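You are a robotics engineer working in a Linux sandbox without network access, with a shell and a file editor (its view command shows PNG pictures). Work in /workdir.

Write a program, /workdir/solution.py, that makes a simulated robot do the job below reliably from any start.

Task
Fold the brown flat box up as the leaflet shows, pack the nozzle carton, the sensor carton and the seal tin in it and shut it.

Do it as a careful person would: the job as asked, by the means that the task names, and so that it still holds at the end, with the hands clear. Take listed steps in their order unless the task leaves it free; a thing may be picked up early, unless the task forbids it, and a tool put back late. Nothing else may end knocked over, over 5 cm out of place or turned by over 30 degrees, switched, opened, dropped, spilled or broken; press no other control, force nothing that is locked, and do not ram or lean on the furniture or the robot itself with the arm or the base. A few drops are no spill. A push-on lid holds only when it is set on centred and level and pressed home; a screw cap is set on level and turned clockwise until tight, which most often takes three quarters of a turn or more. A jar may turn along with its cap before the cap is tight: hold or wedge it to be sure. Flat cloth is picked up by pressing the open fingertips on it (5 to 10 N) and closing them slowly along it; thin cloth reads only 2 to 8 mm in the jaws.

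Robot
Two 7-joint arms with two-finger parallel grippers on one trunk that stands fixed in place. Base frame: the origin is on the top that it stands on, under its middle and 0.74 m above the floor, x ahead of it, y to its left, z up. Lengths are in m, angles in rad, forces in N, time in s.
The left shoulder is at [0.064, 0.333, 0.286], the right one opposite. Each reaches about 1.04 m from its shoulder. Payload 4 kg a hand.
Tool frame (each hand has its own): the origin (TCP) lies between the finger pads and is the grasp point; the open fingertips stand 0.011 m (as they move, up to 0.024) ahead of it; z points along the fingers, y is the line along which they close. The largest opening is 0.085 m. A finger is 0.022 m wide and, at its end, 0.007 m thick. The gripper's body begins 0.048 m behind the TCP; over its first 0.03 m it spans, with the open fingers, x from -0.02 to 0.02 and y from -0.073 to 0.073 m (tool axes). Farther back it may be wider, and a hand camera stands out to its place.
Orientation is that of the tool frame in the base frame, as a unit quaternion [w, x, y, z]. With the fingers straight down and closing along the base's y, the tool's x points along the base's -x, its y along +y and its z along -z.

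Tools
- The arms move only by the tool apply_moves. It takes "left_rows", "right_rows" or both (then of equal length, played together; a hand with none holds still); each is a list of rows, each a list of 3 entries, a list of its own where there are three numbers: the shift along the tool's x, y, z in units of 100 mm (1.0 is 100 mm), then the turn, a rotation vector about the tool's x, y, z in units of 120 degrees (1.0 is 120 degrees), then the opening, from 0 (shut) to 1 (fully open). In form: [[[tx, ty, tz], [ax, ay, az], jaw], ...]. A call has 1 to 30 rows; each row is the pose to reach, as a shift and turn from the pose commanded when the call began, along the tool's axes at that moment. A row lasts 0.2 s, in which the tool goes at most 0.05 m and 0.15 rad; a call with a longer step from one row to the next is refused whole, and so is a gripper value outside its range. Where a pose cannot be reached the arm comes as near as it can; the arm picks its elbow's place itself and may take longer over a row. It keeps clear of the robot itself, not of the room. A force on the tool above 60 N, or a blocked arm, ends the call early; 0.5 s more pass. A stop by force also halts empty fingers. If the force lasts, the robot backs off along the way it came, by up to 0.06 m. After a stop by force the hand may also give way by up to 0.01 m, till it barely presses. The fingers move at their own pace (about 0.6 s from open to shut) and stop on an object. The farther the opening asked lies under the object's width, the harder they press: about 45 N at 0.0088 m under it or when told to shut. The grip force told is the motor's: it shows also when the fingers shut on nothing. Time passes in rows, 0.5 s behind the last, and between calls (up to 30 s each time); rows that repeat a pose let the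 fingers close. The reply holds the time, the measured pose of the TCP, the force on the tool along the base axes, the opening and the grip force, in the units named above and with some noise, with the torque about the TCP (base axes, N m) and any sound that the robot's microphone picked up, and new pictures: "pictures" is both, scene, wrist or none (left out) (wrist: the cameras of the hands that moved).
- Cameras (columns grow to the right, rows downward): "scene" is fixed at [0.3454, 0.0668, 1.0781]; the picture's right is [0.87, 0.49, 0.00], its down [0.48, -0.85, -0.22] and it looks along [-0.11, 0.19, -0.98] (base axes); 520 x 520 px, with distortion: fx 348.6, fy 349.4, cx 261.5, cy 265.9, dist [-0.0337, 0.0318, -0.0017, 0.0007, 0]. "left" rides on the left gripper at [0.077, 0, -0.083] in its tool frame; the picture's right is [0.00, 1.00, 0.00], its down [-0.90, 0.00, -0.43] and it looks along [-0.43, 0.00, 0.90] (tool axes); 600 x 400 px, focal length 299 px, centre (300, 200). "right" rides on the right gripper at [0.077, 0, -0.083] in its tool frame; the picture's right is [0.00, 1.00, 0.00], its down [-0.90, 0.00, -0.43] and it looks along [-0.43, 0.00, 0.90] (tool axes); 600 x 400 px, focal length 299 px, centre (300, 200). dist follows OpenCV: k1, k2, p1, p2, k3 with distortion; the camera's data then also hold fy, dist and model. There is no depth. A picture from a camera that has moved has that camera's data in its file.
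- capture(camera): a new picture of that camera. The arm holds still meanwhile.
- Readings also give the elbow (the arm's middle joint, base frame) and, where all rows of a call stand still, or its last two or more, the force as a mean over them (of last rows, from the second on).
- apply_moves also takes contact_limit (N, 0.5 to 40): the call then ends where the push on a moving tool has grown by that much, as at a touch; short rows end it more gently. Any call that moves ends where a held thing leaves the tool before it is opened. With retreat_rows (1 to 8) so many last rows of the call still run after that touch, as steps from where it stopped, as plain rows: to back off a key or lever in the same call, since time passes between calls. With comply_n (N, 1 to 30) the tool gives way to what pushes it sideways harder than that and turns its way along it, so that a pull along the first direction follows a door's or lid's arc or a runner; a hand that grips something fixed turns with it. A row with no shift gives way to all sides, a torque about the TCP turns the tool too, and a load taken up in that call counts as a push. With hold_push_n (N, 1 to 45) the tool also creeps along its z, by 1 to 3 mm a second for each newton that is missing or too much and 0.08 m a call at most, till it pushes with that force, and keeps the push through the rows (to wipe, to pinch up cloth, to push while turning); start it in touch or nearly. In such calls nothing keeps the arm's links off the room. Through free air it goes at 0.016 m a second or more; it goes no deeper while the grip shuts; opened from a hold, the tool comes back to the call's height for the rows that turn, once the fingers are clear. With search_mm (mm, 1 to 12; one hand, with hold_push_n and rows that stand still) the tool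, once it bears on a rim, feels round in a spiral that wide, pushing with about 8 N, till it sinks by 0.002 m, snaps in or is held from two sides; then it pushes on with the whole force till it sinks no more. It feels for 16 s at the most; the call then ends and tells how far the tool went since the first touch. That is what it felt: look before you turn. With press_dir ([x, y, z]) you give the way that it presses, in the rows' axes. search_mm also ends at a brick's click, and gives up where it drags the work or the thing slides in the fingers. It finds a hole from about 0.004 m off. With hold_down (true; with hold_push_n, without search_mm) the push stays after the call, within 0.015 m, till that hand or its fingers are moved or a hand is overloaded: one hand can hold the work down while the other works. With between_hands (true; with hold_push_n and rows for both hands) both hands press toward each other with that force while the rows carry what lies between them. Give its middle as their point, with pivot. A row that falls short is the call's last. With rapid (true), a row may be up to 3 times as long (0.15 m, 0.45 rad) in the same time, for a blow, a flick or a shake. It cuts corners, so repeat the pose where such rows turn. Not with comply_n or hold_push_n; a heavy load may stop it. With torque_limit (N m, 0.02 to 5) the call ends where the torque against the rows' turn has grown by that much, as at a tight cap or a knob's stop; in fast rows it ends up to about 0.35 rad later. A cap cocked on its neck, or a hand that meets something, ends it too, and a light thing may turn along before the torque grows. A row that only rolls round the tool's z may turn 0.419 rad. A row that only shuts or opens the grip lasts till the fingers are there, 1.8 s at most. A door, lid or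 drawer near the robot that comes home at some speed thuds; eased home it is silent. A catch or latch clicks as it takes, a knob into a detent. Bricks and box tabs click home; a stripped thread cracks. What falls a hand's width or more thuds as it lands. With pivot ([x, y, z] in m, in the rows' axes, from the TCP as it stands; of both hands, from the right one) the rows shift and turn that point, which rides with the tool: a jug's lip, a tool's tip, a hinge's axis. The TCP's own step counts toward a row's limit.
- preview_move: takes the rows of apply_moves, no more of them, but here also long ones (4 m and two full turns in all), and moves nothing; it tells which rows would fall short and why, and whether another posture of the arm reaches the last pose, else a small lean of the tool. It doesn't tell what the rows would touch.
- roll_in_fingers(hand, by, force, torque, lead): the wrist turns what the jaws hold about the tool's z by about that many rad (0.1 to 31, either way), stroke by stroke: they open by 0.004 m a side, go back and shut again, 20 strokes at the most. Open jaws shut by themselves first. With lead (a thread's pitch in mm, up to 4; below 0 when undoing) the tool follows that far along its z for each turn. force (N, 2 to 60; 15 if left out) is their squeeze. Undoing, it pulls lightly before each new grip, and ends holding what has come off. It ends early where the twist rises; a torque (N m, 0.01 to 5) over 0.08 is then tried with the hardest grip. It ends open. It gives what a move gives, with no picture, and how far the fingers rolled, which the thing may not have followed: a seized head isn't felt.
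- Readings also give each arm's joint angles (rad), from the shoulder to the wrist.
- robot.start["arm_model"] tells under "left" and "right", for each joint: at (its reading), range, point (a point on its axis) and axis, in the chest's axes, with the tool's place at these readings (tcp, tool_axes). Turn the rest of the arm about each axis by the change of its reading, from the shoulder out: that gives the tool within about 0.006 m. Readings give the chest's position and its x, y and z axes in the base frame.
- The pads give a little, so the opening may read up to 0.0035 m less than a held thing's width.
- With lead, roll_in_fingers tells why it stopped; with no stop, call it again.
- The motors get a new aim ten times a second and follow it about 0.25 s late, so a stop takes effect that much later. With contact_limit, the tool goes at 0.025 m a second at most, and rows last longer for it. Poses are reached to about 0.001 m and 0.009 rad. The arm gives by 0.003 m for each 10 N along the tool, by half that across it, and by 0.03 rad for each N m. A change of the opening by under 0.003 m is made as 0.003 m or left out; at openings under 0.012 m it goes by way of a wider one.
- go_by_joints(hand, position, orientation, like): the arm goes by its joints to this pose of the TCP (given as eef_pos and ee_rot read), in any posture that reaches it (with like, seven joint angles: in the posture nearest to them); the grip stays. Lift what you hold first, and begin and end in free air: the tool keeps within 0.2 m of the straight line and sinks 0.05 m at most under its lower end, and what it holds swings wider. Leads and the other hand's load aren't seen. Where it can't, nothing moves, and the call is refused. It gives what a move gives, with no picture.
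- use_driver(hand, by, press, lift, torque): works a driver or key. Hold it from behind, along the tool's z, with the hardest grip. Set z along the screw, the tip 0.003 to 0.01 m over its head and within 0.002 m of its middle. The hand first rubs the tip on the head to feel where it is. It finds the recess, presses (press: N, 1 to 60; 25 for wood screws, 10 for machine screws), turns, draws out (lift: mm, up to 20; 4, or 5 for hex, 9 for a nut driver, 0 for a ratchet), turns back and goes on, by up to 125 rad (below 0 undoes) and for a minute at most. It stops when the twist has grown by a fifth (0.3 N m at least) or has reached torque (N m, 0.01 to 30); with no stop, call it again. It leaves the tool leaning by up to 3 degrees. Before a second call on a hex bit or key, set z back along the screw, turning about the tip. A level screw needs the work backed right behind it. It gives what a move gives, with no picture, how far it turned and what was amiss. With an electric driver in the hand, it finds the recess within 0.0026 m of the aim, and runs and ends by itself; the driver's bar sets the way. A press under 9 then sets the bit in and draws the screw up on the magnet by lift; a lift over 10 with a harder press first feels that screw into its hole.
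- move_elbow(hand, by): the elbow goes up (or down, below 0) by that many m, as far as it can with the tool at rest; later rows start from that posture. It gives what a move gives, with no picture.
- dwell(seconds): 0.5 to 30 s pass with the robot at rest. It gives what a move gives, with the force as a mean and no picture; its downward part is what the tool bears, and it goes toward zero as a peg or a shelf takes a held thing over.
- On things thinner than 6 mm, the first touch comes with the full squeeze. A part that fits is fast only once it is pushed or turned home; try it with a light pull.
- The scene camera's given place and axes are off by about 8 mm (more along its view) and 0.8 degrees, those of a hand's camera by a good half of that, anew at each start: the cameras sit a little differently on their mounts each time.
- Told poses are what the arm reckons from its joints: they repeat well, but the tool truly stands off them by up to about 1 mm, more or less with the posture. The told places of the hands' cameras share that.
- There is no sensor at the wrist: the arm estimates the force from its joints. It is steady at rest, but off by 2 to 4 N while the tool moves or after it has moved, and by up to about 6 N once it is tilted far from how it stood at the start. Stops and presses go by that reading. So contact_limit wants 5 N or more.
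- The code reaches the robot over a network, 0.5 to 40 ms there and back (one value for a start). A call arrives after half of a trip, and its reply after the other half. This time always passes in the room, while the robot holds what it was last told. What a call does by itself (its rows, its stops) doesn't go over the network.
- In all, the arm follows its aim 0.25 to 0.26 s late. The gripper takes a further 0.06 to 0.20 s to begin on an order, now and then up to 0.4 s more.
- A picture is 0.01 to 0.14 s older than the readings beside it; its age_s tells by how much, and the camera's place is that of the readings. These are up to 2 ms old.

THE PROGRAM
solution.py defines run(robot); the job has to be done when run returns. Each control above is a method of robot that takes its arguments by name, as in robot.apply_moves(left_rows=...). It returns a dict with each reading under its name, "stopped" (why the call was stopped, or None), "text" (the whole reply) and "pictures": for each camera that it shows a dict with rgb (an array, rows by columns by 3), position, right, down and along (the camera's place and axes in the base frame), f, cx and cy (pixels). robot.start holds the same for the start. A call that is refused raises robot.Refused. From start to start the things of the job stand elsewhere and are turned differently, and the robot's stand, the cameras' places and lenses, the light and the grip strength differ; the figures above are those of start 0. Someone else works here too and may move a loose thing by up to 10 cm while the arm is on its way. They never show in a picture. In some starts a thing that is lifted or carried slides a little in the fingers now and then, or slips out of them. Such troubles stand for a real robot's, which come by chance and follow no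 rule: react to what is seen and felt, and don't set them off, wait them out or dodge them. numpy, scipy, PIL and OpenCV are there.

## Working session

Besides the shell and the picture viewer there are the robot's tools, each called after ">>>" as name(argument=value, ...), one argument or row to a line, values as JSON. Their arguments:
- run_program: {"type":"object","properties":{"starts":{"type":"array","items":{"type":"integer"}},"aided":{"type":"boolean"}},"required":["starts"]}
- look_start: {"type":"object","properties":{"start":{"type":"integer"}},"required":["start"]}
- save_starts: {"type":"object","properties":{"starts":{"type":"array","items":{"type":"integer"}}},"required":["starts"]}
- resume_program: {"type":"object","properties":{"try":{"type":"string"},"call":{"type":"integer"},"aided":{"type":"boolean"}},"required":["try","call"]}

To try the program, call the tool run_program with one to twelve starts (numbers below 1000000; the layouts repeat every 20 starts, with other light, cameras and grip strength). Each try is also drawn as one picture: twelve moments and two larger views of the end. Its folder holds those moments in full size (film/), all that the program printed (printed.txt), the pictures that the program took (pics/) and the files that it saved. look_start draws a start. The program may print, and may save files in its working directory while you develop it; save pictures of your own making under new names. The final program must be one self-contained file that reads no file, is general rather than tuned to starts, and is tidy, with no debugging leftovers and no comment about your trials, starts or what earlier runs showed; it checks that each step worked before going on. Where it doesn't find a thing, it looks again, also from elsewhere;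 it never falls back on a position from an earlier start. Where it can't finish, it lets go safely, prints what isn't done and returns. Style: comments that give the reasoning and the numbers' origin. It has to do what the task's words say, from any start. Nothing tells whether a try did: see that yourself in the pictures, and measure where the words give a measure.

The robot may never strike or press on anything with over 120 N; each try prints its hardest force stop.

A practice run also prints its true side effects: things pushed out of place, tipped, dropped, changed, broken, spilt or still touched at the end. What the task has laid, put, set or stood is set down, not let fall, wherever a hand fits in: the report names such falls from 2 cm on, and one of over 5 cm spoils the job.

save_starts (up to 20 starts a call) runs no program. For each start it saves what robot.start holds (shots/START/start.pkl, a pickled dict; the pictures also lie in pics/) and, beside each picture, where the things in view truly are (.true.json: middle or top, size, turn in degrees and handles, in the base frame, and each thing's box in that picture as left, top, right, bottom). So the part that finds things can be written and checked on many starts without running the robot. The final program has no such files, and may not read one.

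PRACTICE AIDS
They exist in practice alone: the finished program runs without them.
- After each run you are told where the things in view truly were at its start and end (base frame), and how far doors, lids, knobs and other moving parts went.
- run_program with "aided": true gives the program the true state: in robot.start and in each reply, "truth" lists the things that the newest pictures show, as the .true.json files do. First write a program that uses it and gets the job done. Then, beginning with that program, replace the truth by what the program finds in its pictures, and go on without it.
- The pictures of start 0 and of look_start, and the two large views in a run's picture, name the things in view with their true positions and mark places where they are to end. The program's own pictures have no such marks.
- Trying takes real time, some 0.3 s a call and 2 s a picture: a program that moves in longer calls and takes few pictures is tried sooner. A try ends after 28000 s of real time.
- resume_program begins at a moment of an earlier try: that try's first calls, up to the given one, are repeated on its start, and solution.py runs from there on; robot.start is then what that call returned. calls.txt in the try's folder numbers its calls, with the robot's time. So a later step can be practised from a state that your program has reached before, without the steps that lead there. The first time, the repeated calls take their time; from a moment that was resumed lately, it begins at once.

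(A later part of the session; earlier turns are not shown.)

>>> resume_program(
  try="runs/041_start2",
  call=288,
  aided=true,
)

```text
start 2: the program ran to its end; ended at 698 s after 103 calls; force stops 0; side effects: none; picture: runs/043_start2/film.png
truly, at the start (base frame, m): brown flat box middle [0.218, -0.082, 0.002], turned -4.0 degrees; nozzle carton middle [0.22, -0.401, 0.01], turned 21.0 degrees; brown flat box inside top [0.218, -0.08, 0.003], turned -4.0 degrees; seal tin middle [0.001, -0.168, 0.01], turned 114.0 degrees; brown flat box right front ear middle [0.321, -0.198, 0.002], turned to -0.0 degrees (shut 90.0, open 0.0); brown flat box right back ear middle [0.337, 0.015, 0.002], turned to 0.0 degrees (shut 90.0, open 0.0); brown flat box right lid wing middle [0.335, 0.12, 0.002], turned to 0.0 degrees (shut 90.0, open 0.0); brown flat box right side middle [0.329, -0.091, 0.002], turned to 0.0 degrees (shut 90.0, open 0.0); brown flat box inner wall middle [0.206, -0.243, 0.002], turned to 0.0 degrees (shut 90.0, open 0.0); brown flat box wall top middle [0.208, -0.216, 0.002], turned to -0.0 degrees (shut 90.0, open 0.0); brown flat box front wall middle [0.21, -0.188, 0.002], turned to -0.0 degrees (shut 90.0, open 0.0); brown flat box back wall middle [0.227, 0.024, 0.002], turned to -0.0 degrees (shut 90.0, open 0.0); brown flat box lid middle [0.234, 0.125, 0.002], turned to 0.0 degrees (shut 90.0, open 0.0)
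truly, at the end (base frame, m): brown flat box middle [0.255, -0.085, 0.002], turned -1.0 degrees; nozzle carton middle [0.22, -0.401, 0.01], turned 21.0 degrees; brown flat box inside top [0.255, -0.084, 0.003], turned -1.0 degrees; brown flat box wall top middle [0.254, -0.164, 0.05], turned to 94.1 degrees (shut 90.0, open 0.0); brown flat box front wall middle [0.254, -0.167, 0.026], turned to 89.4 degrees (shut 90.0, open 0.0); brown flat box right front ear middle [0.311, -0.165, 0.026], turned to 89.6 degrees (shut 90.0, open 0.0); brown flat box inner wall middle [0.254, -0.16, 0.026], turned to 85.0 degrees (shut 90.0, open 0.0); brown flat box right side middle [0.342, -0.087, 0.026], turned to 90.0 degrees (shut 90.0, open 0.0); brown flat box left side middle [0.169, -0.084, 0.026], turned to 90.1 degrees (shut 90.0, open 0.0); brown flat box left back ear middle [0.198, -0.004, 0.026], turned to 86.2 degrees (shut 90.0, open 0.0); brown flat box right back ear middle [0.316, -0.006, 0.026], turned to 85.0 degrees (shut 90.0, open 0.0); brown flat box back wall middle [0.257, 0.021, 0.005], turned to 7.5 degrees (shut 90.0, open 0.0); brown flat box lid middle [0.259, 0.121, 0.016], turned to -1.3 degrees (shut 90.0, open 0.0); brown flat box left lid wing middle [0.178, 0.123, 0.035], turned to 93.1 degrees (shut 90.0, open 0.0); brown flat box right lid wing middle [0.341, 0.121, 0.035], turned to 89.9 degrees (shut 90.0, open 0.0); brown flat box lid flap middle [0.26, 0.193, 0.044], turned to 93.9 degrees (shut 90.0, open 0.0)
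truly, parts that move: brown flat box right front ear turns from 90 (shut) to 0 (open) degrees: -0 at the start, -0 to 90 on the way, 89.6 at the end; brown flat box right back ear turns from 90 (shut) to 0 (open) degrees: 0 at the start, 0 to 85.5 on the way, 85 at the end; brown flat box right lid wing turns from 90 (shut) to 0 (open) degrees: 0 at the start, 0 to 96.7 on the way, 89.9 at the end; brown flat box right side turns from 90 (shut) to 0 (open) degrees: 0 at the start, 0 to 90.1 on the way, 90 at the end; brown flat box inner wall turns from 90 (shut) to 0 (open) degrees: 0 at the start, 0 to 85.3 on the way, 85 at the end; brown flat box wall top turns from 90 (shut) to 0 (open) degrees: -0 at the start, -0 to 94.1 on the way, 94.1 at the end; brown flat box front wall turns from 90 (shut) to 0 (open) degrees: -0 at the start, -0 to 90.5 on the way, 89.4 at the end; brown flat box back wall turns from 90 (shut) to 0 (open) degrees: -0 at the start, -0.2 to 34.1 on the way, 7.5 at the end
+=85 
[ 69]   #28 (25, 4) [-0.0003  0.2691  0.1045] give [-0.3  0.1  0.6] [-0.7  1.2 -0.8] back=? lid=-1 flap=94 wing+=90 wing-=93 back ear+=85 
[ 79]   #34 (55, 6) [-0.0001  0.1926  0.1849] give [-0.1 -0.4  0.7] [ 1.3 -0.2 -1.3] back=? lid=-1 flap=94 wing+=90 wing-=93 back ear+=85 
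[ 87]   #39 (75, 6) [-0.0004  0.1269  0.2095] give [-0.4  0.1  0.1] [-0.2  1.5 -0.4] back=7 lid=-1 flap=94 wing+=90 wing-=93 back ear+=85 
[ 94]   #44 (90, 10) [0.0001 0.0661 0.2083] give [ 0.1 -0.4  0.4] [ 1.3  0.8 -1.2] back=7 lid=-1 flap=94 wing+=90 wing-=93 back ear+=85 
[101]   #49 (90, 30) [0.0002 0.0232 0.1929] give [0.3 0.9 0.5] [-0.7 -0.6 -1.1] back=7 lid=-1 flap=94 wing+=90 wing-=93 back ear+=85 
[105]   #53 (90, 40) [-0.0002  0.0036  0.1795] give [-0.2  0.8  0.4] [-0.2 -0.1 -1.5] back=7 lid=-1 flap=94 wing+=90 wing-=93 back ear+=85 
[111]   #58 holder off [-0.0001  0.0038  0.1797] give [-0.1  1.   0.6] [-0.1 -0.1 -1.3] back=8 lid=-1 flap=94 wing+=90 wing-=93 back ear+=85 
[115]   #62 (90, 50) [-0.0002 -0.0136  0.1632] give [-0.2  0.4  0.6] [ 0.7 -1.6  0.6] back=8 lid=-1 flap=? wing+=90 wing-=93 back ear+=85 
[118]   #66 (90, 60) [-0.0005 -0.0271  0.1442] give [-0.5  0.6  0.7] [-0.8 -0.4 -0.1] back=8 lid=-1 flap=? wing+=90 wing-=93 back ear+=85 
[122]   #70 (90, 68) [-0.0007 -0.0352  0.1275] give [-0.7  0.9  0.8] [ 0.1 -0.4  0.3] back=8 lid=-1 flap=94 wing+=90 wing-=93 back ear+=85 
[126]   #74 (90, 73) [-0.0005 -0.0401  0.1168] give [-0.5  0.1  1.2] [-0.3 -1.9 -1.3] back=8 lid=-1 flap=94 wing+=90 wing-=93 back ear+=85 
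[130]   #78 (90, 78) [-0.     -0.0425  0.1051] give [-0.   0.8  0.9] [ 1.1 -1.7 -0.5] back=8 lid=-1 flap=94 wing+=90 wing-=93 back ear+=85 
[134]   #82 (90, 83) [-0.0004 -0.0448  0.0934] give [-0.4  0.5  0.8] [ 0.8  0.5 -0.7] back=8 lid=-1 flap=? wing+=90 wing-=93 back ear+=85 
[137]   #86 (90, 87) [-0.0003 -0.0457  0.084 ] give [-0.3  0.6  0.7] [0.9 0.5 0. ] back=8 lid=-1 flap=? wing+=90 wing-=93 back ear+=85 
[140]   #90 (90, 90) [-0.0005 -0.0461  0.0765] give [-0.4  0.4  0.3] [ 0.1 -0.2 -0.4] back=8 lid=-1 flap=? wing+=90 wing-=93 back ear+=85 
[144]   #94 pressed [-0.0002 -0.0462  0.0731] give [-0.1  0.3  0.9] [-0.9 -0.4  0.4] back=8 lid=-1 flap=? wing+=90 wing-=93 back ear+=85 
[156]   #99 free [-0.0003 -0.0461  0.1533] give [-0.2  0.4  1.1] [-0.3 -1.1 -2.3] back=8 lid=-1 flap=94 wing+=90 wing-=93 back ear+=85 
[163]   #103 later [-0.0003 -0.0461  0.1533] give [-0.2  0.4  1.1] [-0.3 -1.1 -2.3] back=8 lid=-1 flap=94 wing+=90 wing-=93 back ear+=85
```

```bash
cd /workdir; cut -c1-190 runs/043_start2/printed.txt | head -12
```

```text
[  2] [ 0.2556 -0.0816 -0.0173] back_ear+=85 back_ear-=86 front=89 front_ear+=90 inner=85 side+=90 side-=90 top=94 wing+=97 wing-=93
[  8] hold [ 0.  -1.3  9.1]
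[ 30]    TILT 2
[ 31]    TILT 2
[ 32]    TILT 2
[ 32]   #14 lifted [0.0815 0.157  0.12  ] give [0.1 1.3 1.3] [-0.8  3.  -2.7] back=34 lid=7 flap=94 wing+=90 wing-=93 back ear+=86 
[ 44]   #20 let go [0.082  0.1745 0.1315] give [ 0.5 -0.3  0.5] [ 0.1  0.  -1.8] back=6 lid=-2 flap=94 wing+=90 wing-=? back ear+=85 
[ 69]   #28 (25, 4) [-0.0003  0.2691  0.1045] give [-0.3  0.1  0.6] [-0.7  1.2 -0.8] back=? lid=-1 flap=94 wing+=90 wing-=93 back ear+=85 
[ 79]   #34 (55, 6) [-0.0001  0.1926  0.1849] give [-0.1 -0.4  0.7] [ 1.3 -0.2 -1.3] back=? lid=-1 flap=94 wing+=90 wing-=93 back ear+=85 
[ 87]   #39 (75, 6) [-0.0004  0.1269  0.2095] give [-0.4  0.1  0.1] [-0.2  1.5 -0.4] back=7 lid=-1 flap=94 wing+=90 wing-=93 back ear+=85 
[ 94]   #44 (90, 10) [0.0001 0.0661 0.2083] give [ 0.1 -0.4  0.4] [ 1.3  0.8 -1.2] back=7 lid=-1 flap=94 wing+=90 wing-=93 back ear+=85 
[101]   #49 (90, 30) [0.0002 0.0232 0.1929] give [0.3 0.9 0.5] [-0.7 -0.6 -1.1] back=7 lid=-1 flap=94 wing+=90 wing-=93 back ear+=85 
```

```bash
cd /workdir && ls && cat mk.sh && wc -l src/* dev/*
```

```text
dev
mk.sh
pics
runs
shots
solution.py
src
start0
#!/bin/sh
cd /workdir && cat src/a_geometry.py src/c_plan.py src/d_job.py dev/aided.py "$@" > solution.py
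  347 src/a_geometry.py
  399 src/c_plan.py
  156 src/d_job.py
  105 dev/aided.py
  153 dev/base.py
   37 dev/kin0.py
   36 dev/lidlib.py
   17 dev/maps.py
   27 dev/ortho.py
   15 dev/t1.py
   21 dev/t10.py
   10 dev/t11.py
    7 dev/t12.py
    8 dev/t13.py
    8 dev/t14.py
    3 dev/t15.py
   11 dev/t16.py
   19 dev/t17.py
   19 dev/t2.py
   18 dev/t3.py
   20 dev/t4.py
   51 dev/t5.py
   34 dev/t6.py
   34 dev/t7.py
   23 dev/t8.py
   12 dev/t9.py
 1590 total
```

```bash
cd /workdir && cat src/a_geometry.py
```

```text
import re
from collections import namedtuple
from functools import lru_cache
from itertools import product

import cv2
import numpy as np
from scipy.optimize import least_squares
from scipy.spatial import cKDTree
from scipy.spatial.transform import Rotation

rad = np.radians
X, Y, Z = np.eye(3)


class Snag(Exception):
    """A step did not go as planned; the hands back off and it is tried again."""


class GiveUp(Exception):
    """The job cannot be finished."""


def unit(v):
    v = np.asarray(v, float)
    return v / np.maximum(np.linalg.norm(v, axis=-1, keepdims=True), 1e-12)


def rot(vector):
    return cv2.Rodrigues(np.asarray(vector, float))[0]


def rot_vector(R):
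    return Rotation.from_matrix(R).as_rotvec()


def wrap(angle):
    return (angle + np.pi) % (2 * np.pi) - np.pi


def heading(angle):
    return np.array([np.cos(angle), np.sin(angle), 0.0])


def placed(place, points):
    """Points given in the frame of a thing that lies at place = (x, y, yaw)."""
    return np.asarray(points) @ rot(Z * place[2]).T + [place[0], place[1], 0]


def unplaced(place, points):
    return (np.asarray(points) - [place[0], place[1], 0]) @ rot(Z * place[2])


def downward(camera_side, lean_x=0.0, lean_y=0.0):
    """Fingers down, the tool's x along camera_side, the wrist leant toward its x and y (degrees)."""
    x = unit(camera_side)
    return np.column_stack([x, np.cross(-Z, x), -Z]) @ rot(-Y * rad(lean_x)) @ rot(X * rad(lean_y))


# ---------------------------------------------------------------------------------------------
# The blank. Its frame has the origin under the middle of the base, +y toward the lid. The
# outline and the creases are measured from straight-down pictures of the flat blank.
# ---------------------------------------------------------------------------------------------

CARD = 0.003  # thickness; the creases turn about its middle
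Panel = namedtuple("Panel", "parent crease outward outline")


def _panels():
    def mirrored(half):
        return half + [(-x, y) for x, y in half[::-1]]

    def panel(parent, crease, outward, outline, side=1):
        flip = np.array([side, 1, 1])
        points = np.array([(x, y, 0) for x, y in outline[::side]]) / 1000 * flip + Z * CARD / 2
        return Panel(parent, np.array([*crease, 0]) / 1000 * flip + Z * CARD / 2, outward * flip, points)

    # In mm, each outline counter-clockwise.
    panels = {
        "base": panel(None, (0, 0), Y, mirrored([(86.5, -81.5), (86.5, 81.5)])),
        "front": panel("base", (0, -81.5), -Y, mirrored([(87.7, -130.7), (87.7, -81.5)])),
        "top": panel("front", (0, -130.7), -Y, mirrored([(84, -137.3), (84, -130.7)])),
        "inner": panel("top", (0, -137.3), -Y, mirrored(
            [(30.5, -186.4), (31, -189.4), (63.5, -189.4), (64, -186.4), (80.6, -186.4), (83.6, -137.3)])),
        "back": panel("base", (0, 81.5), Y, mirrored([(86.5, 81.5), (86.5, 130.7)])),
        "lid": panel("back", (0, 130.7), Y, mirrored([(83, 130.7), (83, 283.7)])),
        "flap": panel("lid", (0, 283.7), Y, mirrored([(77.5, 283.7), (66, 324.3)])),
    }
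    for side, tag in ((1, "+"), (-1, "-")):
        panels["side" + tag] = panel(
            "base", (86.5, 0), X, [(86.5, -78), (135.7, -78), (135.7, 78), (86.5, 78)], side)
        panels["front ear" + tag] = panel(
            "side" + tag, (112, -78), -Y, [(89.5, -140.3), (124, -140.3), (134, -121), (134, -78), (89.5, -78)], side)
        panels["back ear" + tag] = panel(
            "side" + tag, (112, 78), Y, [(90, 78), (134, 78), (134, 114.5), (124.3, 133.6), (90, 133.6)], side)
        panels["wing" + tag] = panel(
            "lid", (82, 207), X,
            [(82, 136), (95.3, 141), (111, 157.6), (123.3, 181), (123.3, 260.6), (82, 275.5)], side)
    return panels


PANELS = _panels()
SIGN = {"+": 1, "-": -1}


def panel_frames(angles):
    """For each panel the turn and shift that take it from the flat blank to the given folds (degrees)."""
    frames = {}
    for name, panel in PANELS.items():
        if panel.parent is None:
            frames[name] = np.eye(3), np.zeros(3)
            continue
        R, t = frames[panel.parent]
        fold = rot(np.cross(panel.outward, Z) * rad(angles.get(name, 0)))
        frames[name] = R @ fold, R @ (panel.crease - fold @ panel.crease) + t
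    return frames


def along_outline(outline, spacing):
    """Evenly spread points on a closed outline, and the direction of the outline at each."""
    points, directions = [], []
    for a, b in zip(outline, np.roll(outline, -1, axis=0)):
        count = max(1, round(np.linalg.norm(b - a) / spacing))
        points += [a + (b - a) * (i + 0.5) / count for i in range(count)]
        directions += [unit(b - a)] * count
    return np.array(points), np.array(directions)


RIMS = {name: np.vstack([along_outline(panel.outline, 0.012)[0], panel.outline]) for name, panel in PANELS.items()}


def card_points(angles, without=()):
    """Points on the rims of all panels, in the box's frame."""
    return np.vstack([RIMS[name] @ R.T + t for name, (R, t) in panel_frames(angles).items() if name not in without])


def raised(points):
    return points[points[:, 2] > 0.008]


# ---------------------------------------------------------------------------------------------
# The robot
# ---------------------------------------------------------------------------------------------

HANDS = ("left", "right")
OTHER = {"left": "right", "right": "left"}
SHOULDER = {"left": np.array([0.06, 0.33, 0.286]), "right": np.array([0.06, -0.33, 0.286])}
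WRIST = 0.3095  # from the arm model: the wrist's axes cross this far behind the TCP
OPEN = 0.085
PAD = 0.011  # half a finger's width
FINGER = 0.007  # its thickness at the end
HIGH = 0.32  # TCP height for travel: the fingertips pass over the leaflet's top (0.265)


def tip(gap):
    """How far the fingertips stand ahead of the TCP: they swing on 57 mm links, from 0.011 to 0.024."""
    sine = gap / 2 / 0.05715 - 0.1028
    return 0.024 + 0.05715 * (np.sqrt(1 - sine ** 2) - 0.9947)


def tool_balls(gap):
    """The hand, its camera and the arm up to the wrist as balls (x, y, z, radius) in the tool frame."""
    half, end = gap / 2, tip(gap)
    balls = [(0, 0, -0.075, 0.040), (0, 0, -0.115, 0.043), (0.077, 0, -0.088, 0.031), (0.05, 0, -0.118, 0.028)]
    balls += [(0, 0, -back, 0.049) for back in (0.165, 0.215, 0.265, WRIST)]
    for s in (-1, 1):
        balls += [(0, s * (half + 0.002), end - 0.010, 0.011), (0, s * (half + 0.005), end - 0.030, 0.013),
                  (0, s * (half + 0.014), end - 0.053, 0.018), (0, s * (0.043 + 0.12 * gap), -0.062, 0.022),
                  (0.058, s * 0.02, -0.155, 0.033)]
    return np.array(balls)


def arm_balls(hand, p, R, gap, elbow=None):
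    """The whole arm as balls in the base frame. Its links are 0.421 and 0.314 long; the elbow is up, unless given."""
    balls = tool_balls(gap)
    shoulder, wrist = SHOULDER[hand], p - WRIST * R[:, 2]
    if elbow is None:
        way, span = unit(wrist - shoulder), np.linalg.norm(wrist - shoulder)
        along = (0.421 ** 2 - 0.314 ** 2 + span ** 2) / (2 * span)
        elbow = shoulder + along * way + np.sqrt(max(0.421 ** 2 - along ** 2, 0)) * unit(Z - way * way[2])
    links = np.vstack([np.linspace(wrist, elbow, 6)[1:], np.linspace(elbow, shoulder, 7)[1:]])
    return np.vstack([np.column_stack([p + balls[:, :3] @ R.T, balls[:, 3]]), np.column_stack([links, np.full(11, 0.05)])])


def ball_gap(a, b):
    return (np.linalg.norm(a[:, None, :3] - b[:, :3], axis=-1) - a[:, 3:] - b[:, 3]).min()


def to_polar(hand, p, R):
    """A pose as the arm sees it: bearing and reach of the wrist, height, lean, and roll from the bearing."""
    wrist = p - WRIST * R[:, 2] - SHOULDER[hand]
    bearing = np.arctan2(wrist[1], wrist[0])
    local = rot(-Z * bearing) @ R
    lean = unit(np.cross(-Z, local[:, 2])) * np.arccos(np.clip(-local[2, 2], -1, 1))
    x = rot(-lean) @ local[:, 0]
    return np.array([bearing, np.hypot(wrist[0], wrist[1]), p[2], lean[0], lean[1], np.arctan2(x[1], x[0])])


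def from_polar(hand, polar):
    bearing, reach, height, lean_x, lean_y, roll = polar
    R = rot(Z * bearing) @ rot([lean_x, lean_y, 0]) @ downward(heading(roll))
    p = SHOULDER[hand] + reach * heading(bearing) + WRIST * R[:, 2]
    return np.array([p[0], p[1], height]), R


class Arms:
    """Moves the hands through poses in the base frame, keeping track of what each was last told."""

    def __init__(self, robot):
        self.robot = robot
        self.reading = robot.start
        self.p, self.R, self.gap = {}, {}, {}
        self.sounds = ""
        self.batch = 30
        self.setting = 4
        for hand in HANDS:
            self.p[hand], self.R[hand] = self.measured(hand)
            self.gap[hand] = min(OPEN, self.reading[hand + "_finger_gap"])

    def measured(self, hand):
        w, x, y, z = self.reading[hand + "_ee_rot"]
        return np.array(self.reading[hand + "_eef_pos"], float), Rotation.from_quat([x, y, z, w]).as_matrix()

    def force(self, hand):
        return np.array(self.reading[hand + "_contact_force"], float)

    def opening(self, hand):
        return self.reading[hand + "_finger_gap"]

    def rows(self, hand, poses):
        p0, R0 = self.p[hand], self.R[hand]
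        return [[(R0.T @ (p - p0) / 0.1).tolist(), (rot_vector(R0.T @ R) / rad(120)).tolist(), float(gap / OPEN)]
                for p, R, gap in poses]

    def play(self, hand, poses, carrying=False, **options):
        """Goes through (p, R, gap) poses, one a row. Returns False if a contact limit ended the move."""
        while poses:
            batch, poses = poses[:self.batch], poses[self.batch:]
            self.reading = self.robot.apply_moves(**{hand + "_rows": self.rows(hand, batch)}, **options)
            self.p[hand], self.R[hand], self.gap[hand] = batch[-1]
            text, stopped = self.reading["text"], self.reading["stopped"]
            self.sounds += " ".join(re.findall(r"heard: (.*)", text))
            if not stopped and "out of reach" not in text:
                continue
            self.p[hand], self.R[hand] = self.measured(hand)
            row = re.search(r"row (\d+)", stopped or text)
            done = min(int(row.group(1)), len(batch)) if row else len(batch)
            self.gap[hand] = batch[done - 1][2]
            if stopped and "left the tool" in stopped and not carrying:
                # Card that was only pressed on counts as held; leaving it is meant.
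                rest = batch[done - 1:] + poses
                poses = self.line(hand, *rest[0], step=0.02) + rest[1:]
            elif stopped and "contact_limit" in options and "passed its limit" not in stopped:
                return False
            else:
                raise Snag(stopped or f"the {hand} hand did not reach its pose")
        return True

    def line(self, hand, p, R=None, gap=None, step=0.04, start=None):
        """Poses on a straight line, within the 0.05 m and 0.15 rad that a row may go."""
        p0, R0, gap0 = start or (self.p[hand], self.R[hand], self.gap[hand])
        turn = rot_vector(R0.T @ (R0 if R is None else R))
        count = max(1, int(np.ceil(max(np.linalg.norm(p - p0) / step, np.linalg.norm(turn) / min(0.13, 5 * step)))))
        return [(p0 + (p - p0) * f, R0 @ rot(turn * f), gap0 if gap is None else gap)
                for f in np.arange(1, count + 1) / count]

    def go(self, hand, p, R=None, gap=None, step=0.04, **options):
        return self.play(hand, self.line(hand, np.asarray(p, float), R, gap, step), **options)

    def follow(self, hand, ways, R, **options):
        """Goes through (point, gap, step) ways with the tool's orientation fixed. A step of 0 is a pause."""
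        poses = []
        for p, gap, step in ways:
            poses += self.line(hand, p, R, gap, step or 0.04, poses[-1] if poses else None)
            if not step:
                if not self.play(hand, poses, **options):
                    return False
                poses = []
                self.insist(hand)
        return self.play(hand, poses, **options)

    def insist(self, hand):
        """Makes up for the arm's give under load, about 1 mm for 2 N, so that the hand truly is where it was sent."""
        aim = self.p[hand]
        for _ in range(3):
            short = aim - self.measured(hand)[0]
            self.on_pause(hand)
            if np.linalg.norm(short) < 0.002 or np.linalg.norm(self.force(hand)) > 35:
                break
            self.go(hand, self.p[hand] + short, step=0.003)
        self.reading = self.robot.dwell(seconds=self.setting)

    def grip(self, hand, gap):
        self.play(hand, [(self.p[hand], self.R[hand], gap)])

    def rise(self, hand, **options):
        p = self.p[hand]
        if p[2] < HIGH - 0.002:
            self.follow(hand, [(np.array([p[0], p[1], min(HIGH, p[2] + 0.03)]), None, 0.015),
                               (np.array([p[0], p[1], HIGH]), None, 0.045)], None, **options)

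    def swing(self, hand, p, R, gap=None, **options):
        """Travels round the arm's own base, never rolling the camera past the shoulder, where the last joint ends.

        The robot does not keep its hands off each other, so bearing, reach and the hand's own
        turn are each timed early, evenly or late, whichever passes the other arm best."""
        a, b = to_polar(hand, self.p[hand], self.R[hand]), to_polar(hand, p, R)
        gap = self.gap[hand] if gap is None else gap
        other = OTHER[hand]
        still = arm_balls(other, self.p[other], self.R[other], self.gap[other], self.reading[other + "_elbow"])

        def poses(timing, count):
            f = np.arange(count + 1)[:, None] / count
            shares = np.hstack([f, np.minimum(2 * f, 1), np.maximum(2 * f - 1, 0)])
            return [from_polar(hand, a + (b - a) * share[[timing[0], timing[1], 0, *[timing[2]] * 3]]) for share in shares]

        best = -1, None
        for timing in product(range(3), repeat=3):
            path = poses(timing, 16)
            room = min(ball_gap(arm_balls(hand, *pose, gap), still) for pose in path[1:-1])
            if room > best[0] + 0.002:
                best = room, timing, path
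            if room > 0.03:
                break
        _, timing, path = best
        longest = max(max(np.linalg.norm(p1 - p0) / 0.046, np.linalg.norm(rot_vector(R0.T @ R1)) / 0.14)
                      for (p0, R0), (p1, R1) in zip(path, path[1:]))
        count = max(1, int(np.ceil(longest * 16)))
        self.play(hand, [(*pose, gap) for pose in poses(timing, count)[1:]], **options)

    def park(self, hand):
        """Up, and out to the arm's own side."""
        self.rise(hand)
        roll = np.clip(to_polar(hand, self.p[hand], self.R[hand])[5], -2.2, 2.2)
        p, R = from_polar(hand, [rad(10) * np.sign(SHOULDER[hand][1]), 0.33, HIGH, 0, 0, roll])
        if np.linalg.norm(p - self.p[hand]) > 0.005:
            self.swing(hand, p, R)

    def elbow_up(self, hand):
        """Takes the plain posture, with the whole arm in one upright plane."""
        polar = to_polar(hand, self.p[hand], self.R[hand])
        side = np.sign(SHOULDER[hand][1])
        x, y, z, w = Rotation.from_matrix(self.R[hand]).as_quat()
        like = [-side * polar[0], 0.1, 0, 1.7, 0, 1.3, -side * polar[5]]
        self.reading = self.robot.go_by_joints(hand=hand, position=self.p[hand].tolist(),
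                                               orientation=[float(v) for v in (w, x, y, z)],
                                               like=[float(v) for v in like])
```

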